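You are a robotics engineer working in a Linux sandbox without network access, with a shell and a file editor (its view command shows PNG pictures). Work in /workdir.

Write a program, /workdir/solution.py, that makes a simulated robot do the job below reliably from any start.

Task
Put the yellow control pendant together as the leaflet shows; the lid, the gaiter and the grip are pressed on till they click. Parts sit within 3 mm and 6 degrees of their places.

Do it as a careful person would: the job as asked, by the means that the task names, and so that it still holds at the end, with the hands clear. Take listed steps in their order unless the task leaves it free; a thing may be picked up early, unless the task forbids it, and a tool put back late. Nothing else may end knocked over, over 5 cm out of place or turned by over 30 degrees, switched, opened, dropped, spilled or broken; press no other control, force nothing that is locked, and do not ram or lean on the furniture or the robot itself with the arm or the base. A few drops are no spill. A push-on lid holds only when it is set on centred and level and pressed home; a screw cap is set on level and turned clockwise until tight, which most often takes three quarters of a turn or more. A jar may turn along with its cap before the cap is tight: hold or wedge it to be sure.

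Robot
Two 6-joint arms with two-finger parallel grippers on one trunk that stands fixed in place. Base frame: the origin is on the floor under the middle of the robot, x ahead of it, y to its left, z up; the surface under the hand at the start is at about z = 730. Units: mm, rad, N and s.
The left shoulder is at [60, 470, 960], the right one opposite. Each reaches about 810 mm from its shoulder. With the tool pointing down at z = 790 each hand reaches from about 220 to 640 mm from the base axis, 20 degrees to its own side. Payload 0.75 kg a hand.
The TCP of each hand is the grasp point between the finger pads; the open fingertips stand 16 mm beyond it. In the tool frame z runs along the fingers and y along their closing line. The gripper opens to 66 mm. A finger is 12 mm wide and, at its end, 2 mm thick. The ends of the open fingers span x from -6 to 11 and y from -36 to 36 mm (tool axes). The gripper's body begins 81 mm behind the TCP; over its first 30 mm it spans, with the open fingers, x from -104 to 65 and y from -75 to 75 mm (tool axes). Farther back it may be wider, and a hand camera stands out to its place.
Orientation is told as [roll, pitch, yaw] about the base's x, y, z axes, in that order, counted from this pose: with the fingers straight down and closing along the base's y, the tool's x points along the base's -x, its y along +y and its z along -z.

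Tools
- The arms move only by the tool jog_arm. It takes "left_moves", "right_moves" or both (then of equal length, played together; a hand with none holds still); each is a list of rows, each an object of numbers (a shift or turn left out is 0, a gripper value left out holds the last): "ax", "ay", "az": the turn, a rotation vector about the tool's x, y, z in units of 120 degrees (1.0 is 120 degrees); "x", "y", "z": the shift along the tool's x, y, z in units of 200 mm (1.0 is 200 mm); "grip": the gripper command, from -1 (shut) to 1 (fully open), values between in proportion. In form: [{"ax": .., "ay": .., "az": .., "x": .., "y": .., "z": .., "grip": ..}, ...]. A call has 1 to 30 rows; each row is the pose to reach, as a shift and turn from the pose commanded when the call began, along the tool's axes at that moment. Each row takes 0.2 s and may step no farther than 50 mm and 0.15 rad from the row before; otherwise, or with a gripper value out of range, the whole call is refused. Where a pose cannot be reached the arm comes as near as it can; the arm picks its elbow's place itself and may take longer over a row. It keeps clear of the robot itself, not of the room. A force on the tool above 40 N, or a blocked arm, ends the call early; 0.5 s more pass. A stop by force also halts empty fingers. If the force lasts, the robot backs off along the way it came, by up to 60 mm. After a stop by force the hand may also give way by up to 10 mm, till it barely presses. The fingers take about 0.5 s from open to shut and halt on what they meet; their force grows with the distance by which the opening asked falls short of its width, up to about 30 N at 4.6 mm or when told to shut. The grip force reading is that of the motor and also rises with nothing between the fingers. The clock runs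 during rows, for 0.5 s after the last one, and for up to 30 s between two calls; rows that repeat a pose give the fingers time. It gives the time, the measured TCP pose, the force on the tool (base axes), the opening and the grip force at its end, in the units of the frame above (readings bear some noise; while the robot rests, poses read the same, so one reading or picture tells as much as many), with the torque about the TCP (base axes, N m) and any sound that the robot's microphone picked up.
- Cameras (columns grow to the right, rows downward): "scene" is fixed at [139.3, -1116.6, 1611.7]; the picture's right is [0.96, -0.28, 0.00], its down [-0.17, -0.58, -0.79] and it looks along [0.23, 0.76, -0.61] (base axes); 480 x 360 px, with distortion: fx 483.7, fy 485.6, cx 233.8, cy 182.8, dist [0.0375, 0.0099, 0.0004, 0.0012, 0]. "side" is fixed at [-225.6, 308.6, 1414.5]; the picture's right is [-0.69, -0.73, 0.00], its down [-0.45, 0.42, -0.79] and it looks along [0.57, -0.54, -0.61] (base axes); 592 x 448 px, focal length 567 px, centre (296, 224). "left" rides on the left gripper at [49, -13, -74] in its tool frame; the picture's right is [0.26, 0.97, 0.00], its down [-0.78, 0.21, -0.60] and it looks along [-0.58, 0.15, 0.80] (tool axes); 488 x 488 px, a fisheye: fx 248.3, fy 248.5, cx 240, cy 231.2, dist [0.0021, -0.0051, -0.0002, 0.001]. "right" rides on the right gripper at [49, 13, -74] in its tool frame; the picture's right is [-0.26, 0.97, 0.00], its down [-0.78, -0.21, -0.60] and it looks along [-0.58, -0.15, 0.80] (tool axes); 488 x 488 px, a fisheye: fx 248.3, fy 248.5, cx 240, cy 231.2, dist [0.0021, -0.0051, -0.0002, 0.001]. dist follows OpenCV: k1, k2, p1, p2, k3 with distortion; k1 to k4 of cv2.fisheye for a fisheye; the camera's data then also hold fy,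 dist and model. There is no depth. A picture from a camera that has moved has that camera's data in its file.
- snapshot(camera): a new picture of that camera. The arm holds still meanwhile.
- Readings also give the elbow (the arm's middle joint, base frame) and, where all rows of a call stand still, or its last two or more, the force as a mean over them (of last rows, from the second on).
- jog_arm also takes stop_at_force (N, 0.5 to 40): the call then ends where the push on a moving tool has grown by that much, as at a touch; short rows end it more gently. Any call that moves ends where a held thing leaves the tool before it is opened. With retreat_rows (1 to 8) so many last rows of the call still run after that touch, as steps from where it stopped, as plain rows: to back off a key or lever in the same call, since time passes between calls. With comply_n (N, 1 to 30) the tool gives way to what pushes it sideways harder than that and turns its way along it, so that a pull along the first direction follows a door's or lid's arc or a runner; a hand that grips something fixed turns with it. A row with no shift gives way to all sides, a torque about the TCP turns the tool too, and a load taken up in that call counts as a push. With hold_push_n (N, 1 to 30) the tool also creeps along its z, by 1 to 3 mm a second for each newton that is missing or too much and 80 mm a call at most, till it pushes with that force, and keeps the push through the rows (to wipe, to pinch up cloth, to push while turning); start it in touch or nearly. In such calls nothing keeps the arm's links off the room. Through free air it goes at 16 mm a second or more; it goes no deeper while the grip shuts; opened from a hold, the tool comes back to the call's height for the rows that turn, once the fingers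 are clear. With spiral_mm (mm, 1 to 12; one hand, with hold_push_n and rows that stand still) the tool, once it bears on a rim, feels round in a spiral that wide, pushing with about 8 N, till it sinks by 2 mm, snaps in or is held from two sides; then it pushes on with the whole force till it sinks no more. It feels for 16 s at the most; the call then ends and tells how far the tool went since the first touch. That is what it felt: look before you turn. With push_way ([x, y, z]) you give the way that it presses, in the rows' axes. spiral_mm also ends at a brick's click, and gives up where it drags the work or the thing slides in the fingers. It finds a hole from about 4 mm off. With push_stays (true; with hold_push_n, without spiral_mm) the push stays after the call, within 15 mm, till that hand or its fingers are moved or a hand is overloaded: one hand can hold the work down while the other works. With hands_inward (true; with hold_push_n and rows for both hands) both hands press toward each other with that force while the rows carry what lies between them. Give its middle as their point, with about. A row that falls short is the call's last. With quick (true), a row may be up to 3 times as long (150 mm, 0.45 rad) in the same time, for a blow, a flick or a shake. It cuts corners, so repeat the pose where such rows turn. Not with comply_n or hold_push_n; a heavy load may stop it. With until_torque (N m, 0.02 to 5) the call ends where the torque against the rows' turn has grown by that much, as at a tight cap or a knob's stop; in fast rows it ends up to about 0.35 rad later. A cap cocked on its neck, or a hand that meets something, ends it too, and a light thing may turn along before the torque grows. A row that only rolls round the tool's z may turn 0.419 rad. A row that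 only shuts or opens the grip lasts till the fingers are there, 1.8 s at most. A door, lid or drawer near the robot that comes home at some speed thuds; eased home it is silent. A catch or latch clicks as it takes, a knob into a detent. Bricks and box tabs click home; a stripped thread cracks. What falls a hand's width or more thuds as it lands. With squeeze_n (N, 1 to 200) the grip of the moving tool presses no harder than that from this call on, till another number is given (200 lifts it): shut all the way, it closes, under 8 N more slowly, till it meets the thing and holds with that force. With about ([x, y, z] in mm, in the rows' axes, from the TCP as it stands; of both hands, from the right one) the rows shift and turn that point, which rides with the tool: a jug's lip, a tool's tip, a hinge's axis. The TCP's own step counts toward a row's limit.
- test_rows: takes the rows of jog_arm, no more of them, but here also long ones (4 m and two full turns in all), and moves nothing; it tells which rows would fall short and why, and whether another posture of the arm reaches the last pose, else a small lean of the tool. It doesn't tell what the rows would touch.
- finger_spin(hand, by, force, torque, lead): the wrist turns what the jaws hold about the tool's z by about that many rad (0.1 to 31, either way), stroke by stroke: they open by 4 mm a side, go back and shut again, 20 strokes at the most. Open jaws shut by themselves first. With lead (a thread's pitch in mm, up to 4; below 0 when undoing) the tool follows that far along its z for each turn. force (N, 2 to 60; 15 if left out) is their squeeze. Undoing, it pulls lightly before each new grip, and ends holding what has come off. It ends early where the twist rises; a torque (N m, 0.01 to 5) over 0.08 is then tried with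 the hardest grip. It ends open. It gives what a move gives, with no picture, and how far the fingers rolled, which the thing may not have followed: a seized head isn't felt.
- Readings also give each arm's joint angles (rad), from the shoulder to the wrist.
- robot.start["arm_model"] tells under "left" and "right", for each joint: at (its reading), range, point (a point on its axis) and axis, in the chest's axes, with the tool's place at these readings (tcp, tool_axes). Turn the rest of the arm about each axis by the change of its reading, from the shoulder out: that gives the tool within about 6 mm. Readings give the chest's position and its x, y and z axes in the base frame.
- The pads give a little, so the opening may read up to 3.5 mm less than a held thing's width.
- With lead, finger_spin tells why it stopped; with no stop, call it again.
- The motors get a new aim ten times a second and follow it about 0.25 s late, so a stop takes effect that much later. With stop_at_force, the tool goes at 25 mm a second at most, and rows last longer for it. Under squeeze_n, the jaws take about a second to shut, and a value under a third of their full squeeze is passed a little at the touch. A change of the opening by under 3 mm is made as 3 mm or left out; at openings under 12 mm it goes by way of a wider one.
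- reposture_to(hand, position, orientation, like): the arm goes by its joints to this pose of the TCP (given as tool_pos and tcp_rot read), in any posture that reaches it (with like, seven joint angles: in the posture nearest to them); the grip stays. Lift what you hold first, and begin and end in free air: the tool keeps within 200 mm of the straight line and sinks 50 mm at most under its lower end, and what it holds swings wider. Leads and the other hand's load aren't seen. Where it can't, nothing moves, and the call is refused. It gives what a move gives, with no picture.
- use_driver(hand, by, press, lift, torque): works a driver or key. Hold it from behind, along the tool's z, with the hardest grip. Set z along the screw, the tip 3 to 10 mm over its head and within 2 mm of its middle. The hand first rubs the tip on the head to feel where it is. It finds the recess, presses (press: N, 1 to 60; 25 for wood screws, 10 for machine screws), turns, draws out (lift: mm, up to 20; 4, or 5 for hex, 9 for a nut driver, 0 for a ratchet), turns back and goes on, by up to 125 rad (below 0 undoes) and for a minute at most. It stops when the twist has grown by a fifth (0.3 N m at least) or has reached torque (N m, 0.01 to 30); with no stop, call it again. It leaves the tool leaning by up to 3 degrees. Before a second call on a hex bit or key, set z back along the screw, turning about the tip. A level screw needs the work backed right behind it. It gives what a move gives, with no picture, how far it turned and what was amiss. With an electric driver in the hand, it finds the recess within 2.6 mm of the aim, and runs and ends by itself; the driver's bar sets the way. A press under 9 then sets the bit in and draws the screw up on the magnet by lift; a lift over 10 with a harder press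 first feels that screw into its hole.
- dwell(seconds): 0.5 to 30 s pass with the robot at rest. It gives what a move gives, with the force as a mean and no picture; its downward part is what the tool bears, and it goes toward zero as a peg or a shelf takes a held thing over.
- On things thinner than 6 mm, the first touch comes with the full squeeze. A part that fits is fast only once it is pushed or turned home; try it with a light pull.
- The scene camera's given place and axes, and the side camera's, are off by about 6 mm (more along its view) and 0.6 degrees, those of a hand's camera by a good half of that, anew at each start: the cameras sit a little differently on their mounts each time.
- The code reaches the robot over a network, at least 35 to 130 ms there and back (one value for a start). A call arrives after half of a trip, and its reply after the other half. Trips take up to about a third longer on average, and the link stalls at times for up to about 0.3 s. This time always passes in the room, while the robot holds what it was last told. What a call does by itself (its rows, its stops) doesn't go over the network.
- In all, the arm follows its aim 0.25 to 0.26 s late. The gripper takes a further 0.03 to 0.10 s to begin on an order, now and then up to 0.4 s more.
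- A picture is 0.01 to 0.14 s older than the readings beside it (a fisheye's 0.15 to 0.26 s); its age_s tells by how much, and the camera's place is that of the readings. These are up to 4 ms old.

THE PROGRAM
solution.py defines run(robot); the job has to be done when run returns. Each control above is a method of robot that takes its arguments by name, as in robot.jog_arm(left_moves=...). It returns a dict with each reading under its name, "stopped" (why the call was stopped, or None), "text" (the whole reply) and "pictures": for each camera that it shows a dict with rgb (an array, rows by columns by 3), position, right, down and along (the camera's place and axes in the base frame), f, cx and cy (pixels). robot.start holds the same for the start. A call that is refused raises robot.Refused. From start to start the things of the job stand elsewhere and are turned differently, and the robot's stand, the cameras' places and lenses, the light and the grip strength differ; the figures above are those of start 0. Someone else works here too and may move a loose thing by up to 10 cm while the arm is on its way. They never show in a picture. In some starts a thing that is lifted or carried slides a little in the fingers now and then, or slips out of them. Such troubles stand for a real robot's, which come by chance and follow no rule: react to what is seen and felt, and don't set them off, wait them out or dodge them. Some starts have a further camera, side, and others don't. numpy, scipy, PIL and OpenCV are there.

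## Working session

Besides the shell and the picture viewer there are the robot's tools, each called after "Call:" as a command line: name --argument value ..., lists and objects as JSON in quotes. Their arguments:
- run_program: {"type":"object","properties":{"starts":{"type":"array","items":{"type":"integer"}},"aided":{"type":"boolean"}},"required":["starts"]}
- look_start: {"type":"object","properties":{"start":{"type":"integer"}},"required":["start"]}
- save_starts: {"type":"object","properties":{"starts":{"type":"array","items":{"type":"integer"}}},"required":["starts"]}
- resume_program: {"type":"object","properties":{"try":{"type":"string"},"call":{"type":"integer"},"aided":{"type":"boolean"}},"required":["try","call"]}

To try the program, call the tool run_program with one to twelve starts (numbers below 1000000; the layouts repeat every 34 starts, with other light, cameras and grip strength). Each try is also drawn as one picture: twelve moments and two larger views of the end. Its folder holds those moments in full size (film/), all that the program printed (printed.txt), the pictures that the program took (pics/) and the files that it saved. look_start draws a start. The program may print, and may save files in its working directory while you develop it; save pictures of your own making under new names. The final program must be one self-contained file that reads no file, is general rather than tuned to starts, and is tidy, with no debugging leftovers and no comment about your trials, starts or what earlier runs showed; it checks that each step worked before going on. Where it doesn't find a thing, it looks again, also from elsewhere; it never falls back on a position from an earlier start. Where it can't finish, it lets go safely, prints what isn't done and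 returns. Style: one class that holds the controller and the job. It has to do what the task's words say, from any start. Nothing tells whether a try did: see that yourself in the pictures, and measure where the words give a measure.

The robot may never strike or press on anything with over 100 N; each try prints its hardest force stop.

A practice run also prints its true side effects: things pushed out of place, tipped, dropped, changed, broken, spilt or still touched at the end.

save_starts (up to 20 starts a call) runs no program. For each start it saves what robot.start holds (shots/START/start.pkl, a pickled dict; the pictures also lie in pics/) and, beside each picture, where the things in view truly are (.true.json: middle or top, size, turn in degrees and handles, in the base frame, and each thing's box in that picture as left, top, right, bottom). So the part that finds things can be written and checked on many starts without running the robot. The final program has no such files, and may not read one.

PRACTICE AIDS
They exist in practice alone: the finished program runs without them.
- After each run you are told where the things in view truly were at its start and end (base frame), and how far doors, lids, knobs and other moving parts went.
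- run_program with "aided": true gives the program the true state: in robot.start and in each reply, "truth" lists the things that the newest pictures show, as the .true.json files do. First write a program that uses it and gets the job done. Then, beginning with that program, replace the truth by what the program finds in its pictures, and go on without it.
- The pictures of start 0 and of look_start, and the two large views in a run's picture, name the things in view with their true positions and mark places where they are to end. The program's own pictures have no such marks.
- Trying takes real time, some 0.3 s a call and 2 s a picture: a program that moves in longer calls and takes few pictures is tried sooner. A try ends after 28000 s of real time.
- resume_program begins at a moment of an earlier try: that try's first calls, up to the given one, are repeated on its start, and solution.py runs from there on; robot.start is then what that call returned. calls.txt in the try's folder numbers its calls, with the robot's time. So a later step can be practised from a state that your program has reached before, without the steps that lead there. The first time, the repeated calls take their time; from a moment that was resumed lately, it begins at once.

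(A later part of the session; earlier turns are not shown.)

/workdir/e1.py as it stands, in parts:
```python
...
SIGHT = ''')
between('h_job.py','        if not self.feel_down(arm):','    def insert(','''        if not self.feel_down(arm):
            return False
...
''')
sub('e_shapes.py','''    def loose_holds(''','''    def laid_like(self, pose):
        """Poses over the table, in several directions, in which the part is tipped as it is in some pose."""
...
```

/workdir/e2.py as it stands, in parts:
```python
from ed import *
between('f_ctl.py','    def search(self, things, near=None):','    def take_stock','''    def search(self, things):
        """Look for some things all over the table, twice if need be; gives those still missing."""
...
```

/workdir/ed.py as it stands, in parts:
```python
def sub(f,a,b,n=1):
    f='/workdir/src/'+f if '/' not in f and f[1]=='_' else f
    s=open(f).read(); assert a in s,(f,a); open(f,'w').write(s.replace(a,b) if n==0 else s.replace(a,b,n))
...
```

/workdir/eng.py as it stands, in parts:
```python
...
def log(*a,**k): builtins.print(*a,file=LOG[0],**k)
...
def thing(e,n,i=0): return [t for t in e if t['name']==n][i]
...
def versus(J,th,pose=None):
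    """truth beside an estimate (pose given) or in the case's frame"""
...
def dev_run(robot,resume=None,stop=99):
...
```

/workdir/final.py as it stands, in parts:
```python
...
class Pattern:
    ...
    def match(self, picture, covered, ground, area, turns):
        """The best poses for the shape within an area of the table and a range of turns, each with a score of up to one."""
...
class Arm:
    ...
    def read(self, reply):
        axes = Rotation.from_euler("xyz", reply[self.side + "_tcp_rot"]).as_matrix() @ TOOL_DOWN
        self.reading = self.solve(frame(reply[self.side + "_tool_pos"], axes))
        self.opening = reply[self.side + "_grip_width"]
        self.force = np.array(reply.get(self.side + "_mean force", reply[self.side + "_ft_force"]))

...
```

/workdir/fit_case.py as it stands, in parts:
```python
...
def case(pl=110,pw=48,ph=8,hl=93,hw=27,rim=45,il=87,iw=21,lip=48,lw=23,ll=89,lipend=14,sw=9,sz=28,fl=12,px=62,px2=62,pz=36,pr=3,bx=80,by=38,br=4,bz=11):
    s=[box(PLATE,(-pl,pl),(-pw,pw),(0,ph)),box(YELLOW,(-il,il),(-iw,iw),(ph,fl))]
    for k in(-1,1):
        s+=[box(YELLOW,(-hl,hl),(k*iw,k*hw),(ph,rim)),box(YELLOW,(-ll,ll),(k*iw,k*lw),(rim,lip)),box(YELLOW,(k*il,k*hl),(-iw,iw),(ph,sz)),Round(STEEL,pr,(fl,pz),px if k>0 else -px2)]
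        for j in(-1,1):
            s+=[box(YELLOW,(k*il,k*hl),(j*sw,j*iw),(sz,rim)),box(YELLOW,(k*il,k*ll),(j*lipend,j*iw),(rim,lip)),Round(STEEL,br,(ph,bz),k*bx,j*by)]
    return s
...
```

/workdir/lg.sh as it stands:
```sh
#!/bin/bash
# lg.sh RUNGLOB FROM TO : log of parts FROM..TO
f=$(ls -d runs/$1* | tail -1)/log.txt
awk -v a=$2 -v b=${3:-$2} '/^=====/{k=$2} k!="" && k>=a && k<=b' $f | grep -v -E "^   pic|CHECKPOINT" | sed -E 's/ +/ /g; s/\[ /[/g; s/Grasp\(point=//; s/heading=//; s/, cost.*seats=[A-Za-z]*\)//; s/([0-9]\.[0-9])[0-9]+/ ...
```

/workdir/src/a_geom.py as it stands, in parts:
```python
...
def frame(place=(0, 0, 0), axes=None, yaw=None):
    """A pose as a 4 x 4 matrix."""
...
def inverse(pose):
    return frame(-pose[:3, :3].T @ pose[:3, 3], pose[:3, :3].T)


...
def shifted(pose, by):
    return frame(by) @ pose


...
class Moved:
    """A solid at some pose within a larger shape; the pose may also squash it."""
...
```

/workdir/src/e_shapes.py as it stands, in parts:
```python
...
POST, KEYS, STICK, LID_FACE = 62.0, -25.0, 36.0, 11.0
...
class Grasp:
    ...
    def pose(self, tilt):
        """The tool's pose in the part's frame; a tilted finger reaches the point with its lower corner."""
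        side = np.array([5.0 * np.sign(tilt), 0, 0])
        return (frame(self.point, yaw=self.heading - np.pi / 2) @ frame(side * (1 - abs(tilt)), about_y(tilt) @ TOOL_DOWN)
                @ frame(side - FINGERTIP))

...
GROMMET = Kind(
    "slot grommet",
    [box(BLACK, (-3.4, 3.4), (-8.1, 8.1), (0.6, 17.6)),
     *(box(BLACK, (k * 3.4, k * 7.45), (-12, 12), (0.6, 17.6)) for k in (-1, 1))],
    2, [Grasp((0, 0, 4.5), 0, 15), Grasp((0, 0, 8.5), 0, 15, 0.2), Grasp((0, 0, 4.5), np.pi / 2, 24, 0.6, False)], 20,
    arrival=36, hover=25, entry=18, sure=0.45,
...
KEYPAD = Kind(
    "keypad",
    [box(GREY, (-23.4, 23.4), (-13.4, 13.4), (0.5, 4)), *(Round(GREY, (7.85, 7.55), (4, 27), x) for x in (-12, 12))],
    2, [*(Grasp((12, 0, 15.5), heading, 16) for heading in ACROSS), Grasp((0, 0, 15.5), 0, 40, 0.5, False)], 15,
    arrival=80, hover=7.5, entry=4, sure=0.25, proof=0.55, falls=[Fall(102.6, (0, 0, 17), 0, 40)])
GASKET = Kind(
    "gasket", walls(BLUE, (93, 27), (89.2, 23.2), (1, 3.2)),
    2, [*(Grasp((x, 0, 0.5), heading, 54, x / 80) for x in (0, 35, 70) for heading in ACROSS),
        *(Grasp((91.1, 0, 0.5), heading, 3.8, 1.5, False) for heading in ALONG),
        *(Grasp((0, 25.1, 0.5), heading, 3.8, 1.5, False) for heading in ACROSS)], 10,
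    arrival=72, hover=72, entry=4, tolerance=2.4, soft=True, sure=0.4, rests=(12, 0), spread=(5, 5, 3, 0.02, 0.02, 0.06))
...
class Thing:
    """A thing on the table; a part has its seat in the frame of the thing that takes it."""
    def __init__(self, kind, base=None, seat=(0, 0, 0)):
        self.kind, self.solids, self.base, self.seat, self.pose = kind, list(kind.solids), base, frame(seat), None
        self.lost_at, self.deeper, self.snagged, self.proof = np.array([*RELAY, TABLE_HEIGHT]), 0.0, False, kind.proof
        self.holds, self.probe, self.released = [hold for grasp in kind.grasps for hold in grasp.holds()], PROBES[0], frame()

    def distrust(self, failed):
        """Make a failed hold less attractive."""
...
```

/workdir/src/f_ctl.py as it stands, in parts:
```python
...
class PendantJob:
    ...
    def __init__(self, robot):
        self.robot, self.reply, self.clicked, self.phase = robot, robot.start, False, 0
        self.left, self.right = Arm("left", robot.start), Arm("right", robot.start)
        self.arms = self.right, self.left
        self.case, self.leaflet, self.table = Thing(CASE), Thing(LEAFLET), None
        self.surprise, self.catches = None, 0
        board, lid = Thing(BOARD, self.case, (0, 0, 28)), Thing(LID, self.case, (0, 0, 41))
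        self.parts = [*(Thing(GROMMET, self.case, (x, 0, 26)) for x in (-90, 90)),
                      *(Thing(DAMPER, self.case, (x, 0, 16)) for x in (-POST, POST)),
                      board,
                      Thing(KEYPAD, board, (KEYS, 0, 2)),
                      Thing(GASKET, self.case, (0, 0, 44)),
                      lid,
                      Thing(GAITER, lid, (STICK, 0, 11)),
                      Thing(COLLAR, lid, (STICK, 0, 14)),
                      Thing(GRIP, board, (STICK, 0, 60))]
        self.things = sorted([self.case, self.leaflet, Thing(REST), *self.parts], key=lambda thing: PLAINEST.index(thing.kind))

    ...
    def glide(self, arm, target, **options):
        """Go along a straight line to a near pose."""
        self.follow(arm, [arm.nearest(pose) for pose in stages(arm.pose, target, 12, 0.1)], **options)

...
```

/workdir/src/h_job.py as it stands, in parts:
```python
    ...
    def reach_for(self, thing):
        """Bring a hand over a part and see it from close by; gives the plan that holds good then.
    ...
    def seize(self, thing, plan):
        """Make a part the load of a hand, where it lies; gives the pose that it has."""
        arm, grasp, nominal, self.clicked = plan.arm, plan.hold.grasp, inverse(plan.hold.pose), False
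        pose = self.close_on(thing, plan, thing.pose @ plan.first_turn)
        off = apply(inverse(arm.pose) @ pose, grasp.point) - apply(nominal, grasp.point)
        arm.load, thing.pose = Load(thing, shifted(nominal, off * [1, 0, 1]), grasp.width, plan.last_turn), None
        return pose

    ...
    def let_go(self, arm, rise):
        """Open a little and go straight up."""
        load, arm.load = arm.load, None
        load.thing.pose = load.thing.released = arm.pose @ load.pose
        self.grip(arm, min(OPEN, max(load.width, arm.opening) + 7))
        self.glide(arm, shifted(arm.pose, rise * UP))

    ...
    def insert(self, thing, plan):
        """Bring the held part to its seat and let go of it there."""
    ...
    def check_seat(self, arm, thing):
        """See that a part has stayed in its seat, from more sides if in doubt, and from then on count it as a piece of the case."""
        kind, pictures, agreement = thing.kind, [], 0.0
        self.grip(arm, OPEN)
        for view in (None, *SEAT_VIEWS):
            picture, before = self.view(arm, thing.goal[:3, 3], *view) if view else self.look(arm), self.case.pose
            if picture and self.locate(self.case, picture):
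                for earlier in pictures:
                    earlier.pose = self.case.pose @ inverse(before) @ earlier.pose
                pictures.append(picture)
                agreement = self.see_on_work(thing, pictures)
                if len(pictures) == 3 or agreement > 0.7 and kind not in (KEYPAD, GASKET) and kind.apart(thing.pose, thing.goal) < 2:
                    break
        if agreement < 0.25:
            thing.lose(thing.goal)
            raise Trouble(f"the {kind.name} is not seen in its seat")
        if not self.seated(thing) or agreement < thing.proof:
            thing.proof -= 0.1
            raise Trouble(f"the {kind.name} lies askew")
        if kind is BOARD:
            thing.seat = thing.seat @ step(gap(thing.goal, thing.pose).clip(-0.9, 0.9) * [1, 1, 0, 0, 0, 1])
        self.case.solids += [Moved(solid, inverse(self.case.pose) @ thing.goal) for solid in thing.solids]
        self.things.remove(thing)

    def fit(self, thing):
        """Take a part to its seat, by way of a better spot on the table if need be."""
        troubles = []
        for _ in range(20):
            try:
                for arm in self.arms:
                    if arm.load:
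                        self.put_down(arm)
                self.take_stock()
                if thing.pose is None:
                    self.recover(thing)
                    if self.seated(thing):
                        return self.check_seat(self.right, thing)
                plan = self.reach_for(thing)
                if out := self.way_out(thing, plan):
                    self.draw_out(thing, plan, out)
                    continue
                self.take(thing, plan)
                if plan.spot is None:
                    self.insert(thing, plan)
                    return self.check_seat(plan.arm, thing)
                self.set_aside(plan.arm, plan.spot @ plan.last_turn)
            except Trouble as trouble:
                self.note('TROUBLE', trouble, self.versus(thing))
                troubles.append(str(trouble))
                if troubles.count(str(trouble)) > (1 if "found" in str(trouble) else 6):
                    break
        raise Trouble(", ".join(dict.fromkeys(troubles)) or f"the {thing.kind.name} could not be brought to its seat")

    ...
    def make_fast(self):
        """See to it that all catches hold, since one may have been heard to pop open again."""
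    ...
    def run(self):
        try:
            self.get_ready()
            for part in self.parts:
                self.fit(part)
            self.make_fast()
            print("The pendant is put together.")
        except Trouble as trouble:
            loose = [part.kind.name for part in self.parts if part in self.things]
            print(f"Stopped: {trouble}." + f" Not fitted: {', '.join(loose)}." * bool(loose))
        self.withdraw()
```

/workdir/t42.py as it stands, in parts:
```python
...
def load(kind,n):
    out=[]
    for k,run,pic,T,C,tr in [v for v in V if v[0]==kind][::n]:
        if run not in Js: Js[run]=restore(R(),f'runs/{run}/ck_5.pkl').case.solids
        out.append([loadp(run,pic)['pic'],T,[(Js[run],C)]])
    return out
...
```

```bash
cd /workdir; for d in runs/067*; do echo "## $d"; awk '/===== 7/{f=1} /===== 8/{f=0} f' $d/log.txt | grep -E "PLAN|drawn|SLIP|TROUBLE|MOVED|locate lid" | cut -c1-150 | sed -E 's/^\[[0-9.]+\] //' | awk '{printf "%s ; ", $0} END{print ""}' | sed 's/  */ /g' | cut -c1-620; done; ./lg.sh 067_start477 5 | grep -v "travel\|pic" | cut -c1-190 | tail -32
```

```text
## runs/067_start253
PLAN lid left 2.32 (36.0, 0, 11.8) 28 10.0 (array([283. , -36.53]), 0) ; locate lid 0.646 0.646 [ 0.83 0.2 2.72 -1.83 -4.45 1.68] ; drawn 65.0 [64.79 0.41 -0.28] [-1.7 1.6 -0.4] 25.9 ; PLAN lid right 0.594 (0, 0, 4.3) 54 0.488 None ; MOVED pendant lid [214.0, 33.0, 738.0] -78.0 0 -> [278.0, 32.0, 738.0] -78.0 0 ; locate lid 0.852 0.852 [ 0.91 -0.28 -1.6 -0.47 1.7 14.72] ; SLIP lid [ 365.36 -200.6 805.05] ; TROUBLE the lid slipped out of the fingers TRUE [ -3. -72. 73.2] yaw 0 tilt 1 at [300.0, -195.0, 852.0] ; MOVED pendant lid [300.0, -195.0, 852.0] -90.0 1 -> [372.0, -198.0, 780.0] -90.0 0 ; PLAN lid right 0.59
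## runs/067_start287
PLAN lid right 2.3 (36.0, 0, 11.8) 28 9.98 (array([295. , -36.76]), 0) ; locate lid 0.661 0.661 [ 2.53 -0.32 2.46 -1.12 -3.15 1.71] ; drawn 65.0 [63.33 -0.43 -0.65] [-1.9 -3.2 0. ] 25.8 ; PLAN lid right 0.604 (0, 0, 4.3) 54 0.212 None ; MOVED pendant lid [214.0, 33.0, 738.0] -78.0 0 -> [277.0, 31.0, 738.0] -78.0 0 ; locate lid 0.873 0.873 [ 1.75 0.05 -0.86 -1.67 1.8 -6.25] ; MOVED pendant lid [373.0, -200.0, 790.0] -90.0 1 -> [372.0, -198.0, 779.0] -90.0 0 ; 
## runs/067_start436
PLAN lid right 2.27 (36.0, 0, 11.8) 28 10.0 (array([271. , -31.31]), 0) ; locate lid 0.683 0.683 [ 2.11 0.73 1.53 -0.28 -5.06 -1.32] ; drawn 45.0 [44.68 0.3 -0.77] [-1.1 -3.2 0.5] 26.0 ; PLAN lid right 0.622 (0, 0, 4.3) 54 0.316 None ; MOVED pendant lid [227.0, 16.0, 738.0] -103.0 0 -> [271.0, 14.0, 738.0] -101.0 0 ; locate lid 0.825 0.825 [ 1.07 -0.87 -0.7 -0.81 -0.34 16.1 ] ; MOVED pendant lid [371.0, -211.0, 791.0] -90.0 0 -> [370.0, -210.0, 779.0] -90.0 0 ; 
## runs/067_start443
PLAN lid right 2.14 (36.0, 0, 11.8) 28 0.0274 (array([274.27, -21.2 ]), 0) ; locate lid 0.708 0.708 [ 2.02 -1.96 -0.26 1.27 -0.78 1.84] ; drawn 60.0 [57.56 -0.14 -0.1 ] [-2.1 -2.2 2.5] 25.9 ; PLAN lid right 0.674 (0, 0, 4.3) 54 9.86 None ; MOVED pendant lid [230.0, 62.0, 738.0] -91.0 0 -> [287.0, 60.0, 738.0] -91.0 0 ; locate lid 0.78 0.78 [ 1.3 -0.33 -0.49 0.26 -1.17 -7.12] ; MOVED pendant lid [424.0, -139.0, 791.0] -88.0 0 -> [422.0, -137.0, 779.0] -88.0 0 ; 
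## runs/067_start457
PLAN lid left 2.29 (36.0, 0, 11.8) 28 10.0 (array([283. , -37.09]), 0) ; locate lid 0.673 0.673 [ 0.63 -0.65 2.23 -0.33 -4.98 6.05] ; drawn 65.0 [65.2 -0.53 1.95] [-2.5 2.5 0.1] 25.7 ; PLAN lid right 0.628 (0, 0, 4.3) 54 0.901 None ; MOVED pendant lid [214.0, 33.0, 738.0] -78.0 0 -> [279.0, 32.0, 738.0] -78.0 0 ; locate lid 0.863 0.863 [ 1.31 0.39 -2.98 -1.07 8.06 2.54] ; MOVED pendant lid [374.0, -200.0, 790.0] -90.0 1 -> [372.0, -198.0, 779.0] -90.0 0 ; 
## runs/067_start464
PLAN lid left 2.14 (36.0, 0, 11.8) 28 0.00579 (array([300.24, -24.97]), 0) ; locate lid 0.697 0.697 [ 0.7 0.13 1.26 -0.53 -2.18 -0.27] ; drawn 45.0 [43.56 -1.09 1.1 ] [-1.7 3. -0.2] 25.8 ; PLAN lid right 1.06 (30, 0, 4.3) 54 9.75 None ; MOVED pendant lid [239.0, 111.0, 738.0] -99.0 0 -> [283.0, 109.0, 738.0] -99.0 0 ; locate lid 0.812 0.812 [ 1.66 1.19 -6.55 0.44 -1.7 -0.18] ; MOVED pendant lid [418.0, -125.0, 791.0] 89.0 1 -> [417.0, -125.0, 779.0] 89.0 0 ; 
## runs/067_start470
PLAN lid right 2.26 (36.0, 0, 11.8) 28 10.0 (array([271. , -44.65]), 0) ; locate lid 0.713 0.713 [ 1.56 0.4 1.34 -1.59 -4.89 0.83] ; drawn 40.0 [38.39 0.85 -0.17] [-1.7 -3.1 0.6] 26.0 ; PLAN lid right 0.754 (0, 0, 4.3) 54 0.329 None ; MOVED pendant lid [227.0, 16.0, 738.0] -102.0 0 -> [266.0, 15.0, 738.0] -102.0 0 ; locate lid 0.822 0.822 [ 1.32 -0.19 -0.34 0.23 -0.4 1.6 ] ; MOVED pendant lid [371.0, -211.0, 791.0] -90.0 0 -> [370.0, -210.0, 779.0] -90.0 0 ; 
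## runs/067_start472
PLAN lid right 2.14 (36.0, 0, 11.8) 28 0.0632 (array([300.48, -35.22]), 0) ; locate lid 0.696 0.696 [ 1.64 -3.55 0.62 0.58 -1.3 -0.11] ; drawn 50.0 [47.57 1.67 1.58] [-1.8 -2.6 -0.7] 26.0 ; PLAN lid right 0.682 (0, 0, 4.3) 54 10.1 None ; MOVED pendant lid [238.0, 62.0, 738.0] -84.0 0 -> [285.0, 63.0, 738.0] -84.0 0 ; locate lid 0.885 0.885 [ 1.02 0.07 -3.19 -0.54 -2.29 -14.59] ; TROUBLE the case is not where it was TRUE [ 0. 0. 13.3] yaw 0 tilt 1 at [420.0, -160.0, 792.0] ; MOVED pendant lid [300.0, -33.0, 762.0] 106.0 1 -> [301.0, -32.0, 738.0] 106.0 0 ; PLAN lid right 0.582 (0, 0, 4.3) 54 0.246 None ; locate li
## runs/067_start477
PLAN lid right 2.14 (36.0, 0, 11.8) 28 0.105 (array([274.34, -22.3 ]), 0) ; locate lid 0.701 0.701 [-0.65 -0.32 1.54 -0.08 0.66 0.45] ; drawn 60.0 [56.73 -0.93 0.88] [-1.8 -3.5 1. ] 26.0 ; PLAN lid right 0.672 (0, 0, 4.3) 54 9.73 None ; MOVED pendant lid [230.0, 62.0, 738.0] -91.0 0 -> [286.0, 62.0, 738.0] -91.0 0 ; locate lid 0.819 0.819 [ 1.06 -0.37 -1.87 0.33 1.51 -4.27] ; MOVED pendant lid [423.0, -136.0, 788.0] -88.0 1 -> [423.0, -137.0, 779.0] -88.0 0 ; 
## runs/067_start491
PLAN lid right 2.32 (36.0, 0, 11.8) 28 10.0 (array([295. , -37.45]), 0) ; locate lid 0.653 0.653 [ 0.72 1.87 2.19 0.58 -0.44 2.85] ; drawn 60.0 [58.61 -0.1 -0.24] [-2.4 -3.4 0.3] 25.9 ; PLAN lid right 0.643 (0, 0, 4.3) 54 0.386 None ; MOVED pendant lid [214.0, 33.0, 738.0] -78.0 0 -> [273.0, 32.0, 738.0] -78.0 0 ; locate lid 0.873 0.873 [ 1.54 0.01 -0.76 -1.34 1.9 7.15] ; MOVED pendant lid [372.0, -198.0, 782.0] -90.0 1 -> [372.0, -198.0, 779.0] -90.0 0 ; 
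## runs/067_start498
PLAN lid left 2.14 (36.0, 0, 11.8) 28 0.0192 (array([298.7 , -25.64]), 0) ; locate lid 0.668 0.668 [ 1.26 0.58 1.81 0.78 -4.15 2.08] ; drawn 45.0 [45.36 -0.54 1.74] [-1.9 2.1 0. ] 26.0 ; PLAN lid right 1.09 (30, 0, 4.3) 54 9.24 None ; MOVED pendant lid [239.0, 111.0, 738.0] -99.0 0 -> [284.0, 109.0, 738.0] -99.0 0 ; locate lid 0.826 0.826 [ 1.65 2.81 -6.15 -1.17 6.44 -2.11] ; MOVED pendant lid [417.0, -125.0, 782.0] 89.0 0 -> [417.0, -125.0, 779.0] 89.0 0 ; 
## runs/067_start504
PLAN lid right 2.3 (36.0, 0, 11.8) 28 10.0 (array([271. , -7.17]), 0) ; locate lid 0.666 0.666 [ 1.96 0.2 1.49 0.78 -5.8 2. ] ; drawn 45.0 [44.24 -0.15 0.33] [-1.9 -1.9 0.7] 25.9 ; PLAN lid right 0.65 (0, 0, 4.3) 54 0.324 None ; MOVED pendant lid [227.0, 16.0, 738.0] -103.0 0 -> [272.0, 14.0, 738.0] -102.0 0 ; locate lid 0.738 0.738 [-0.15 -0.39 -1.97 0.96 -6.39 -4.61] ; MOVED pendant lid [371.0, -211.0, 792.0] -90.0 1 -> [370.0, -210.0, 779.0] -90.0 0 ; 
[518.0] locate keypad 0.6 0.6 [0.4 0.3 0.4 0.1 0.1 -6.0]
[528.0] at grasp [0.5 0.2 -0.2] [0. 0.9 1. ]
[530.2] closed 14.5 12.2 [0.7 0.3 -1.1] [0.6 -0.6 2.6]
[531.7] load 0.6 True [0.1 -0.3 0.1 -10.7 -19.6 -4.7] 14.5
[538.4] load 0.4 False [0.2 0.1 -0.0 -0.2 -16.6 -6.4] 14.5
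[538.4] locate case 0.7 0.7 [0.5 0.0 0.4 1.3 1.9 -2.7]
[547.1] load 0.5 True [-0.5 0.2 0.2 0.3 7.3 -5.1] 14.5
[547.1] locate case 0.7 0.7 [0.0 -0.3 0.0 -0.1 -0.6 -1.1]
[557.8] lined up [0.3 -0.1 7.5] [-0.0 -0.1 0.8]
[558.9] down 6 [-0. -0.7 4.5] [-0.9 0. -0.1] 14.3
[559.9] step 0 [-0.1 -0.7 4.3] [0.7 0.2 0.7] 14.3 [1.5 -2.3 -1.3 ]
[560.9] step 0 [-0.3 -0.6 3.9] [-0.8 -1.8 0.9] 14.3 [3.4 -4.3 -0.1]
[561.9] step 0 [0.3 0.7 3.3] [0.1 0.4 0.1] 14.3 [-5.4 2. 0.1]
[562.9] step 1.1 [0.0 0.8 2.8] [0.5 0.7 0.2] 14.3 [-5.5 1.9 0.0]
[563.9] step 1.1 [0.0 0.8 2.3] [-1.2 -1.3 1.1] 14.3 [-5.5 1.9 -0.0]
[564.9] step 1.1 [0.0 1.2 1.5] [-1.4 -1.3 0.8] 14.3 [-5.7 2.0 1.8]
[566.1] step 1.1 [0.0 1.2 1.3] [0.1 -0.5 0.9] 14.3 [-6.7 2.0 1.7]
[567.1] step 1.1 [0.3 0.6 1.1] [0.3 -0.2 -0.1] 14.3 [-3.5 2.7 -0.0]
[568.1] step 1.1 [0.3 0.4 0.4] [0.1 -1.3 2.3] 14.3 [-3.6 2.7 -0.1]
[569.1] step 1.1 [0.4 0.6 0.3] [-0.2 -1.3 5.2] 14.3 [-3.5 4.7 -0.2]
[569.1] load 0.6 True [0.0 0.5 0.3 1.1 -12.1 -11.6] 14.3
[569.1] end [1.0 0.6 0.6]
[574.6] locate case 0.7 0.7 [-0.1 0.2 -0.0 1.7 1.3 1.1]
[574.6] SEAT keypad 1 0.6 0.6 [-0.3 1.0 0.1 -3.0 -3.2 -5.1] 1.3 TRUE [0.4 1.4 0.5] yaw -1 tilt 0 at [422.0, -112.0, 774.0]
[578.6] locate case 0.6 0.6 [0.2 -0.7 -0.0 -2.6 -1.8 -0.2]
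[578.6] SEAT keypad 2 0.4 0.5 [-0.2 1.1 0.0 -9.2 5.3 -3.3] 1.4 TRUE [0.4 1.4 0.5] yaw -1 tilt 0 at [422.0, -112.0, 774.0]
[578.6] perch 0.4 0.5 1.6
[578.6] perch 0.6 0.6 1.9
[587.2] locate case 0.8 0.8 [-0.5 0.6 -0.5 -1.1 -0.9 3. ]
[587.2] SEAT keypad 3 0.6 0.6 [-0.1 1.0 0.2 -18.0 10.2 -11.5] 1.7 TRUE [0.4 1.4 0.5] yaw -1 tilt 0 at [422.0, -112.0, 774.0]
[587.2] perch 0.6 0.6 2.3
[587.2] perch 0.6 0.6 2.0
```

```bash
cd /workdir && awk '/===== 6/{f=1} f' runs/067_start477/log.txt | grep -E "PLAN|SLIP|TROUBLE|MOVED|examine|SEAT|closed|BAD|=====|squash" | cut -c1-170 | sed 's/  */ /g'
```

```text
===== 6 gasket cpu 61
[599.3] PLAN gasket left 1.43 (0, 0, 0.5) 54 9.9 (array([310.34, 37.7 ]), 0)
[621.2] closed 25.5 8.7 [ 1.38 -0.6 -3.44] [-1.58 1.28 1.13]
[635.9] PLAN gasket right 0.669 (0, 0, 0.5) 54 10.0 None
 MOVED lid gasket [308.0, 39.0, 753.0] -90.0 1 -> [316.0, 39.0, 732.0] -90.0 0
[666.0] closed 25.3 9 [-3.76 5.69 -0.58] [-1.48 -2.26 4.08]
[672.9] SLIP gasket [385.59 -66.46 882.69]
[675.9] TROUBLE the gasket slipped out of the fingers TRUE [-172.6 -101. -15.6] yaw -2 tilt 1 at [315.0, 32.0, 760.0]
 MOVED lid gasket [315.0, 32.0, 760.0] -90.0 1 -> [375.0, -57.0, 761.0] -180.0 40
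[693.0] examine gasket 0.772 err [ 0. -4. 0.] yaw 1 tilt 39/40
[709.7] PLAN gasket left 1.83 (35, 0, 0.5) 54 38.2 (array([310.34, 37.7 ]), 0)
[726.6] squash [ 0. 0. -0.1] 53.5
[727.6] squash [-0.23 0.19 -0.21] 53.5
[728.6] squash [-0.24 0.27 -0.1 ] 53.5
[729.6] squash [-0.26 0.36 -0.1 ] 53.5
[730.6] squash [-0.25 0.26 -0.4 ] 53.5
[731.6] squash [-0.43 0.53 -0.11] 53.5
[732.6] squash [-0.57 0.71 -0.11] 53.5
[733.6] squash [-0.91 1.09 -0.01] 53.5
[734.6] squash [-1.23 1.45 0.1 ] 53.5
[735.6] squash [-1.15 1.45 1.01] 53.5
[736.7] squash [-1.18 1.85 2.62] 53.5
[737.7] squash [-0.92 1.55 4.03] 53.5
[738.7] BAD GRASP 53.5
[741.9] TROUBLE the fingers got no good hold of the gasket TRUE [-81.6 -44.2 -14.6] yaw 88 tilt 40 at [375.0, -57.0, 761.0]
[767.0] PLAN gasket right 2.81 (91.1, 0, 0.5) 3.8 29.0 (array([ 322.34, -250.3 ]), 0)
[786.6] closed 3.1 9.4 [-1.08 1.07 -3.08] [-0.35 -1.87 0.67]
 MOVED slot grommet [419.0, -47.0, 765.0] -88.0 0 -> [418.0, -50.0, 780.0] -89.0 18
[803.3] PLAN gasket right 0.582 (0, 0, 0.5) 54 0 None
 MOVED lid gasket [320.0, -247.0, 758.0] 90.0 1 -> [321.0, -248.0, 732.0] 89.0 0
[825.5] closed 25.3 8.2 [ 1.32 1.22 -0.98] [-1.02 -1.18 1.37]
[828.8] SLIP gasket [ 318.69 -250.32 850.03]
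[831.9] TROUBLE the gasket slipped out of the fingers TRUE [ 109.3 -107.9 -17.6] yaw -2 tilt 1 at [318.0, -250.0, 758.0]
 MOVED lid gasket [318.0, -250.0, 758.0] 90.0 1 -> [318.0, -249.0, 732.0] 89.0 0
[850.6] examine gasket 0.991 err [ 1. -3. 2.] yaw 0 tilt 0/0
[850.6] PLAN gasket right 0.582 (0, 0, 0.5) 54 0.483 None
[882.2] closed 25.3 8.5 [-0.12 0.86 -1.01] [-0.95 -0.72 2.57]
[890.5] SLIP gasket [ 419.09 -148.59 880.02]
[893.5] TROUBLE the gasket slipped out of the fingers TRUE [ 110.2 -110.9 -13.6] yaw -2 tilt 1 at [315.0, -251.0, 762.0]
 MOVED lid gasket [315.0, -251.0, 762.0] 90.0 1 -> [405.0, -150.0, 783.0] -71.0 29
[907.0] examine gasket 0.784 err [ 0. -3. 0.] yaw 1 tilt 28/29
[907.0] PLAN gasket right 0.582 (0, 0, 0.5) 54 28.9 None
[934.1] BAD GRASP 4.8
[937.5] TROUBLE the fingers got no good hold of the gasket TRUE [ 12.4 -17.4 7.4] yaw 17 tilt 29 at [405.0, -150.0, 783.0]
[937.5] PLAN gasket right 0.582 (0, 0, 0.5) 54 28.9 None
 MOVED rubber keypad [422.0, -112.0, 774.0] -89.0 0 -> [421.0, -112.0, 776.0] -88.0 10
 MOVED slot grommet [418.0, -50.0, 780.0] -88.0 19 -> [420.0, -48.0, 765.0] -88.0 0
 MOVED lid gasket [405.0, -150.0, 783.0] -71.0 29 -> [427.0, -142.0, 779.0] -66.0 2
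[958.6] examine gasket 0.774 err [-0. -3. 1.] yaw 0 tilt 1/2
[958.6] PLAN gasket right 1.16 (0, 0, 0.5) 54 8.11 None
[994.2] closed 53.7 9.2 [-2.56 -0.63 -2.72] [-1.34 -0.96 5.74]
[1038.9] SEAT gasket 1 0.977 0.975 [ 0.06 -0.1 -0.53 1.18 -6.26 -1.02] 0.225 TRUE [0. 0. 0.4] yaw 0 tilt 0 at [423.0, -137.0, 776.0]
[1044.0] SEAT gasket 2 0.965 0.965 [-0.62 -0. -0.14 9.97 -3.38 -1.77] 0.763 TRUE [0. 0. 0.4] yaw 0 tilt 0 at [423.0, -137.0, 776.0]
[1051.4] SEAT gasket 3 0.962 0.964 [-0.6 -0.01 -0.11 2.96 -2.6 -2.21] 0.707 TRUE [ 0. -0. 0.4] yaw 0 tilt 0 at [423.0, -137.0, 776.0]
===== 7 lid cpu 147
[1060.0] PLAN lid right 2.14 (36.0, 0, 11.8) 28 0.105 (array([274.34, -22.3 ]), 0)
[1080.8] closed 26.0 32.7 [0.82 1.75 0.31] [-0.47 -1.74 1.03]
[1085.5] PLAN lid right 0.672 (0, 0, 4.3) 54 9.73 None
 MOVED pendant lid [230.0, 62.0, 738.0] -91.0 0 -> [286.0, 62.0, 738.0] -91.0 0
[1105.6] closed 53.5 32.8 [-0.21 1.19 0.53] [-0.4 -0.88 0.78]
 MOVED pendant lid [423.0, -136.0, 788.0] -88.0 1 -> [423.0, -137.0, 779.0] -88.0 0
[1164.6] SEAT lid 1 0.937 0.934 [ -0.35 -0.11 0.45 7.61 -11.85 2.35] 1.84 TRUE [0. 0. 0.2] yaw 0 tilt 0 at [423.0, -137.0, 779.0]
===== 8 gaiter cpu 156
[1164.6] PLAN gaiter right -0.295 (0, 0, 30.3) 14 0.00525 None
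[1183.8] closed 12.5 16.4 [-1.64 -0.22 -2.08] [-1.54 -0.61 2.5 ]
 MOVED stick gaiter [424.0, -173.0, 832.0] -65.0 1 -> [424.0, -172.0, 800.0] -64.0 0
[1232.9] SEAT gaiter 1 0.949 0.949 [-1.27 -0.06 0.24 3.81 -5.19 -0. ] 1.49 TRUE [-1. -0.2 1.1] yaw -6 tilt 0 at [424.0, -172.0, 800.0]
===== 9 collar cpu 159
[1232.9] PLAN collar right -0.328 (0, 0, 2) 50.5 0.0083 None
[1255.5] closed 49.9 12.1 [ 0.14 2.07 -0.69] [-0.58 -1.23 1.05]
[1291.9] SEAT collar 1 0.766 0.776 [-0.33 -0.46 0.61 5.68 2.13 -0. ] 0.964 TRUE [ 0. -0.3 1.2] yaw 7 tilt 0 at [424.0, -173.0, 791.0]
===== 10 grip cpu 164
[1291.9] PLAN grip right -0.329 (0, 0, 7.5) 25 0.023 None
[1309.5] closed 22.2 18.1 [-0.53 0.02 -0.2 ] [0.41 0.44 2.36]
 MOVED stick grip [424.0, -174.0, 852.0] 150.0 1 -> [423.0, -173.0, 832.0] 150.0 0
[1350.7] SEAT grip 1 0.937 0.942 [-0.03 0.14 0.24 -7.39 0.85 -0. ] 0.454 TRUE [ 0.4 -0.8 0.5] yaw -2 tilt 0 at [423.0, -173.0, 832.0]
```

```bash
cd /workdir && cat > t69.py <<'E'
from eng import *
print=builtins.print
Z={'slot grommet':765,'damper ring':752,'joystick board':795,'rubber keypad':774,'lid gasket':776,'pendant lid':779,'stick gaiter':800,'clamp collar':791,'stick grip':832}
n=0
for d in sorted(glob.glob('runs/0[4-9]*/log.txt')):
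    d=os.path.dirname(d); L=open(d+'/log.txt').read()
    if 'put together' not in L: continue
    n+=1
    ps=sorted(glob.glob(d+'/p[0-9]*.pkl'))
    if not ps: continue
    T=pickle.load(open(ps[-1],'rb'))['truth']
    bad=[(t['name'],t['centre'],t['tilt']) for t in T if t['name'] in Z and (abs(t['centre'][2]-Z[t['name']])>0.9 or t['tilt']>2)]
    # seated parts that moved later
    part=-1; moved=[]
    for l in L.splitlines():
        m=re.match(r'===== (\d+)',l)
        if m: part=int(m[1])
        m=re.match(r' +MOVED (.*?) \[(.*?)\] (\S+) (\d+) -> \[(.*?)\] (\S+) (\d+)',l)
        if m and m[1] in Z and abs(float(m[2].split(',')[2])-Z[m[1]])<.6 and int(m[4])<2 and (abs(float(m[5].split(',')[2])-Z[m[1]])>1.1 or int(m[7])>3): moved.append((part,m[1],m[5].split(',')[2],m[7]))
    if bad or moved: print(d[5:],'END',bad,'MOVED',moved)
print(n)
E
python t69.py
```

```text
047_start223 END [] MOVED [(1, 'slot grommet', ' 739.0', '0'), (4, 'joystick board', ' 767.0', '0')]
049_start238 END [('damper ring', [456.0, -272.0, 752.0], 180)] MOVED []
049_start246 END [] MOVED [(4, 'joystick board', ' 805.0', '9')]
051_start255 END [('clamp collar', [543.0, -143.0, 792.0], 0), ('stick gaiter', [544.0, -143.0, 801.0], 0)] MOVED []
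053_start278 END [] MOVED [(5, 'rubber keypad', ' 744.0', '0')]
053_start299 END [] MOVED [(5, 'joystick board', ' 796.0', '5')]
054_start325 END [('lid gasket', [413.0, -110.0, 776.0], 180)] MOVED []
054_start368 END [] MOVED [(5, 'joystick board', ' 796.0', '7')]
055_start313 END [('slot grommet', [339.0, -70.0, 765.0], 180)] MOVED []
055_start314 END [] MOVED [(7, 'rubber keypad', ' 776.0', '26'), (7, 'joystick board', ' 795.0', '25'), (7, 'damper ring', ' 753.0', '4'), (7, 'damper ring', ' 753.0', '4'), (7, 'damper ring', ' 753.0', '4'), (7, 'damper ring', ' 752.0', '4')]
062_start255 END [('clamp collar', [543.0, -142.0, 792.0], 0), ('stick gaiter', [544.0, -143.0, 801.0], 0)] MOVED []
062_start376 END [('clamp collar', [521.0, -144.0, 792.0], 0), ('stick gaiter', [520.0, -145.0, 801.0], 0)] MOVED []
062_start387 END [('damper ring', [520.0, -172.0, 752.0], 180)] MOVED []
062_start388 END [('clamp collar', [470.0, -195.0, 792.0], 0), ('stick gaiter', [470.0, -195.0, 801.0], 0)] MOVED []
063_start255 END [('stick grip', [544.0, -142.0, 834.0], 0)] MOVED []
063_start372 END [('stick grip', [526.0, -221.0, 834.0], 0)] MOVED []
063_start395 END [('stick grip', [520.0, -144.0, 834.0], 0)] MOVED []
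063_start399 END [('stick grip', [470.0, -144.0, 834.0], 0)] MOVED []
064_start407 END [('slot grommet', [412.0, -21.0, 765.0], 180)] MOVED []
064_start408 END [] MOVED [(5, 'joystick board', ' 796.0', '8')]
067_start253 END [] MOVED [(7, 'lid gasket', ' 806.0', '2')]
067_start436 END [] MOVED [(5, 'rubber keypad', ' 744.0', '0')]
067_start443 END [] MOVED [(5, 'joystick board', ' 796.0', '5')]
067_start477 END [('rubber keypad', [420.0, -113.0, 776.0], 10)] MOVED [(6, 'slot grommet', ' 780.0', '18'), (6, 'rubber keypad', ' 776.0', '10')]
98
```

```bash
cd /workdir && for r in 436 457 491 504; do echo "## $r"; awk '/===== 6/{f=1} /===== 7/{f=0} f' runs/067_start$r/log.txt | grep -E "PLAN|SLIP|TROUBLE|examine|SEAT|closed|BAD|end |lined|wiggle" | cut -c1-170 | sed 's/  */ /g' | sed -E 's/SEAT gasket ([0-9]) .*\] ([0-9.]+) TRUE/SEAT \1 apart \2 TRUE/'; done; grep -c "gasket lies askew" runs/0[56]*/log.txt | grep -v ":0" | tr '\n' ' '
```

```text
## 436
[586.6] PLAN gasket right 1.65 (0, 0, 0.5) 54 25.7 None
[612.8] closed 26.0 7.2 [ 0.71 3.3 -0.93] [-0.94 -1.42 1.14]
[631.0] lined up [-0.46 0.1 71.67] [-2.09 -0.22 -6. ]
[652.1] wiggle 1 [ 0.3 -1.08 0.79] [-0.1 1.4 5.4] 53.3
[652.1] end [ 0.25 -0.84 0.83]
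[657.8] SEAT 1 apart 2.16 TRUE [1. 0. 2.4] yaw 0 tilt 1 at [370.0, -211.0, 778.0]
[663.3] SEAT 2 apart 3.09 TRUE [1. 0. 2.4] yaw 0 tilt 1 at [370.0, -211.0, 778.0]
[670.8] SEAT 3 apart 3.68 TRUE [1. 0. 2.4] yaw 0 tilt 1 at [370.0, -211.0, 778.0]
[670.8] TROUBLE the gasket lies askew TRUE [1. 0. 2.4] yaw 0 tilt 1 at [370.0, -211.0, 778.0]
[670.8] PLAN gasket right 0.583 (0, 0, 0.5) 54 1.38 None
[686.1] closed 53.6 8.5 [ 0.13 -0.59 -0.91] [ 0.29 -0.68 3.77]
[715.8] wiggle 1 [ 0.03 -0.36 2.7 ] [ 0.4 -0.2 1.7] 53.6
[726.5] wiggle 2 [-0.1 -0.03 -0.05] [-0.8 -0.7 5.4] 53.3
[726.5] end [-0.05 0.02 0.05]
[731.9] SEAT 1 apart 0.583 TRUE [0. 0. 0.4] yaw 0 tilt 0 at [370.0, -210.0, 776.0]
[737.4] SEAT 2 apart 0.292 TRUE [0. 0. 0.4] yaw 0 tilt 0 at [370.0, -210.0, 776.0]
[743.9] SEAT 3 apart 0.257 TRUE [0. 0. 0.4] yaw 0 tilt 0 at [370.0, -210.0, 776.0]
## 457
[562.0] PLAN gasket right 1.3 (0, 0, 0.5) 54 26.0 None
[591.1] closed 26.1 8.2 [-0.5 2.11 -1.47] [-1.21 -1.56 0.98]
[622.8] lined up [ 0.26 -0.28 72.25] [ 2.55 1.91 -3.46]
[642.9] wiggle 1 [ 0.19 -0.31 1.75] [-0.7 -1.2 4.1] 53.5
[650.6] wiggle 2 [-0.04 -0.69 1.68] [0.2 0.9 9.8] 53.5
[657.5] wiggle 3 [ 0.34 -0.46 0.96] [-1.8 -1.4 7.8] 53.5
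[657.5] end [ 0.18 -0.19 1.43]
[662.8] SEAT 1 apart 1.81 TRUE [2. 0. 2.4] yaw 1 tilt 1 at [372.0, -200.0, 778.0]
[668.6] SEAT 2 apart 3.34 TRUE [2. 0. 2.4] yaw 1 tilt 1 at [372.0, -200.0, 778.0]
[675.3] SEAT 3 apart 3.64 TRUE [ 2. -0. 2.4] yaw 1 tilt 1 at [372.0, -200.0, 778.0]
[675.3] TROUBLE the gasket lies askew TRUE [ 2. -0. 2.4] yaw 1 tilt 1 at [372.0, -200.0, 778.0]
[675.3] PLAN gasket right 0.582 (0, 0, 0.5) 54 1.48 None
[699.1] closed 53.5 8.4 [ 0.02 -0.22 -0.9 ] [ 0.84 -0.2 1.32]
[721.1] wiggle 1 [ 0.09 -1.12 1.68] [-1.4 -1.5 0.3] 53.5
[723.1] end [ 0. -1.81 0.86]
[729.0] SEAT 1 apart 0.459 TRUE [0. 1. 0.4] yaw 0 tilt 0 at [373.0, -198.0, 776.0]
[732.9] SEAT 2 apart 0.493 TRUE [-0. 1. 0.4] yaw 0 tilt 0 at [373.0, -198.0, 776.0]
[739.4] SEAT 3 apart 0.441 TRUE [-0. 1. 0.4] yaw 0 tilt 0 at [373.0, -198.0, 776.0]
## 491
[644.2] PLAN gasket right 1.35 (0, 0, 0.5) 54 26.4 None
[677.3] closed 25.9 7.6 [-0.48 0.89 -0.88] [-1.28 -1.62 1.13]
[713.9] lined up [-0.44 0.27 72.28] [ 4.43 -0.62 -3.68]
[737.1] wiggle 1 [ 0.2 -0.41 1.64] [0.3 0.2 7.7] 53.4
[743.8] wiggle 2 [-0. -0.75 1.81] [-0.7 -0.9 3.6] 53.4
[751.4] wiggle 3 [ 0.04 -1.32 1.35] [-1.7 -1.2 5.8] 53.4
[751.4] end [ 0.08 -1.46 1.61]
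[757.2] SEAT 1 apart 3.18 TRUE [ 1. -0. 2.4] yaw 0 tilt 1 at [372.0, -199.0, 778.0]
[762.8] SEAT 2 apart 3.48 TRUE [1. 0. 2.4] yaw 0 tilt 1 at [372.0, -199.0, 778.0]
[770.1] SEAT 3 apart 3.81 TRUE [1. 0. 2.4] yaw 0 tilt 1 at [372.0, -199.0, 778.0]
[770.1] TROUBLE the gasket lies askew TRUE [1. 0. 2.4] yaw 0 tilt 1 at [372.0, -199.0, 778.0]
[770.1] PLAN gasket right 0.582 (0, 0, 0.5) 54 1.36 None
[802.0] closed 53.4 8.7 [ 0.05 0.57 -0.62] [ 0. -0.26 1.94]
[826.9] wiggle 1 [0.37 1.22 1.76] [-0.8 -1.5 6.3] 53.4
[833.6] wiggle 2 [-0.1 1.73 1.88] [-0.4 0.3 0.9] 53.4
[841.4] wiggle 3 [ 0.26 -0.79 0.83] [ 0.3 -0.6 5. ] 53.4
[841.4] end [ 0.21 -1.99 0.68]
[847.4] SEAT 1 apart 0.569 TRUE [1. 1. 0.4] yaw 0 tilt 0 at [373.0, -199.0, 776.0]
[852.1] SEAT 2 apart 0.594 TRUE [1. 1. 0.4] yaw 0 tilt 0 at [373.0, -199.0, 776.0]
[858.6] SEAT 3 apart 0.456 TRUE [1. 1. 0.4] yaw 0 tilt 0 at [373.0, -199.0, 776.0]
## 504
[628.6] PLAN gasket right 1.61 (0, 0, 0.5) 54 26.4 None
[660.6] closed 25.7 8.4 [0.38 2.03 0.11] [-1.63 -1.76 0.93]
[683.7] lined up [ 0.27 -0.35 72.57] [1.33 9.73 2.5 ]
[703.6] wiggle 1 [ 0.25 -0.57 1.78] [-0.6 -1.3 6.7] 53.2
[710.1] wiggle 2 [ 0.31 -1.01 1.51] [-1.9 -1.2 6.1] 53.2
[716.6] wiggle 3 [ 0.04 -1.15 0.85] [-0.2 -1.2 6.6] 53.2
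[716.6] end [ 0.04 -1.35 1.3 ]
[721.8] SEAT 1 apart 3.05 TRUE [2. 0. 2.4] yaw 0 tilt 1 at [370.0, -212.0, 778.0]
[728.0] SEAT 2 apart 3.5 TRUE [2. 0. 2.4] yaw 0 tilt 1 at [370.0, -212.0, 778.0]
[735.1] SEAT 3 apart 3.68 TRUE [2. 0. 2.4] yaw 0 tilt 1 at [370.0, -212.0, 778.0]
[735.1] TROUBLE the gasket lies askew TRUE [2. 0. 2.4] yaw 0 tilt 1 at [370.0, -212.0, 778.0]
[735.1] PLAN gasket right 0.582 (0, 0, 0.5) 54 1.08 None
[752.6] closed 53.5 7.7 [-0.32 0.24 -0.57] [ 0.38 -0.1 1.54]
[771.5] end [0.06 0.4 0.78]
[777.5] SEAT 1 apart 0.4 TRUE [0. 0. 0.4] yaw 0 tilt 0 at [370.0, -210.0, 776.0]
[782.6] SEAT 2 apart 0.11 TRUE [0. 0. 0.4] yaw 0 tilt 0 at [370.0, -210.0, 776.0]
[789.8] SEAT 3 apart 0.196 TRUE [0. 0. 0.4] yaw 0 tilt 0 at [370.0, -210.0, 776.0]
runs/051_start254/log.txt:1 runs/053_start287/log.txt:1 runs/056_start318/log.txt:1 runs/064_start409/log.txt:1 runs/067_start436/log.txt:1 runs/067_start457/log.txt:1 runs/067_start491/log.txt:1 runs/067_start504/log.txt:1 
```

```bash
cd /workdir && grep -h "TROUBLE the keypad \(lies askew\|is not seen\)" runs/05[4-9]*/log.txt runs/06*/log.txt | cut -c1-140; echo; grep -h "SEAT keypad 3" runs/05[4-9]*/log.txt runs/06*/log.txt | awk '{print $6}' | sort -n | tr '\n' ' '; grep -n "class Moved" -A14 src/a_geom.py
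```

```text
[560.8] TROUBLE the keypad lies askew TRUE [ 0.4 -1.   2.5] yaw -4 tilt 10 at [542.0, -83.0, 776.0]
[672.6] TROUBLE the keypad lies askew TRUE [0.8 1.5 2.5] yaw 1 tilt 10 at [422.0, -113.0, 776.0]

0.375 0.529 0.596 0.619 0.629 0.649 0.663 0.675 0.679 0.71 0.717 0.718 0.718 0.722 0.725 0.726 0.729 0.732 0.736 0.737 0.738 0.742 0.743 0.743 0.745 0.746 0.746 0.748 0.749 0.75 0.753 0.753 0.753 0.754 0.755 0.755 0.756 0.757 0.757 0.758 0.763 0.763 0.763 0.764 0.765 0.765 0.773 0.773 0.775 0.776 0.776 0.777 0.778 0.78 0.78 0.786 0.789 0.79 0.792 0.794 0.795 0.795 0.795 0.796 0.807 0.809 0.81 0.829 260:class Moved:
261-    """A solid at some pose within a larger shape; the pose may also squash it."""
262-
263-    def __init__(self, solid, pose):
264-        self.solid, self.pose, self.back = solid, pose, np.linalg.inv(pose)
265-        self.colour, self.middle, self.radius = solid.colour, apply(pose, solid.middle), solid.radius
266-        self.corners = apply(pose, solid.corners)
267-        self.low, self.high = self.corners.min(0), self.corners.max(0)
268-
269-    def distance(self, points):
270-        return self.solid.distance(apply(self.back, points))
271-
272-    def hit(self, origin, rays):
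273-        depth, normal = self.solid.hit(apply(self.back, origin), rays @ self.back[:3, :3].T)
274-        return depth, unit(normal @ self.back[:3, :3])
```

```bash
cd /workdir && python - <<'E'
from ed import *
sub('h_job.py','''        self.case.solids += [Moved(solid, inverse(self.case.pose) @ thing.goal) for solid in thing.solids]
        self.things.remove(thing)
''','''        thing.fitted = [Moved(solid, inverse(self.case.pose) @ thing.goal) for solid in thing.solids]
        self.case.solids += thing.fitted
        self.things.remove(thing)

    def check_again(self, part):
        """See that a fitted part has not been knocked out of its seat, and fit it anew if it has."""
        self.case.solids, part.pose = [solid for solid in self.case.solids if solid not in part.fitted], part.goal
        self.things.append(part)
        try:
            self.check_seat(self.right, part)
        except Trouble:
            self.note('TROUBLE on second look', self.versus(part))
            self.fit(part)
''')
sub('h_job.py','''        troubles = []
        for _ in range(20):''','''        troubles = thing.troubles = []
        for _ in range(20):''')
sub('h_job.py','''                self.fit(part)
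            self.make_fast()''','''                self.fit(part)
                if part.kind is GASKET and part.troubles:
                    self.check_again(self.keypad)
            self.make_fast()''')
sub('f_ctl.py','''        self.parts = [*(Thing(GROMMET''','''        self.keypad = Thing(KEYPAD, board, (KEYS, 0, 2))
        self.parts = [*(Thing(GROMMET''')
sub('f_ctl.py','''                      Thing(KEYPAD, board, (KEYS, 0, 2)),
''','''                      self.keypad,
''')
sub('e_shapes.py','''PROBES[0], frame()
''','''PROBES[0], frame()
        self.troubles, self.fitted = [], []
''')
E
cat > keytest.py <<'E'
import sys; sys.path.insert(0,'/workdir')
from eng import *
def run(robot):
    cls=PendantJob; fit=cls.fit; rng=np.random.default_rng(int(abs(robot.start['right_tool_pos'][0])*10))
    def fit2(s,th):
        r=fit(s,th)
        if th.kind is GASKET:
            th.troubles.append('forced')
            if rng.random()<0.7:
                k=s.keypad; solids=list(s.case.solids); s.case.solids=[x for x in solids if x not in k.fitted]; s.things.append(k); k.pose=k.goal
                try:
                    plan=s.reach_for(k); s.seize(k,plan); arm=plan.arm
                    s.glide(arm,shifted(arm.pose,7*UP)); off=s.case.pose[:3,:3]@[rng.uniform(-1,1),rng.choice([-1,1])*rng.uniform(2,3.5),0]
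                    s.glide(arm,shifted(arm.pose,off)); s.glide(arm,shifted(arm.pose,-2*UP)); s.let_go(arm,90); s.note('FORCED keypad shift',off)
                except Trouble as t: s.note('FORCED failed',t)
                s.things.remove(k); s.case.solids=solids
        return r
    cls.fit=fit2
    dev_run(robot,stop=8)
E
cp keytest.py solution.py; python -c "import keytest"
```

```text
(no output)
```

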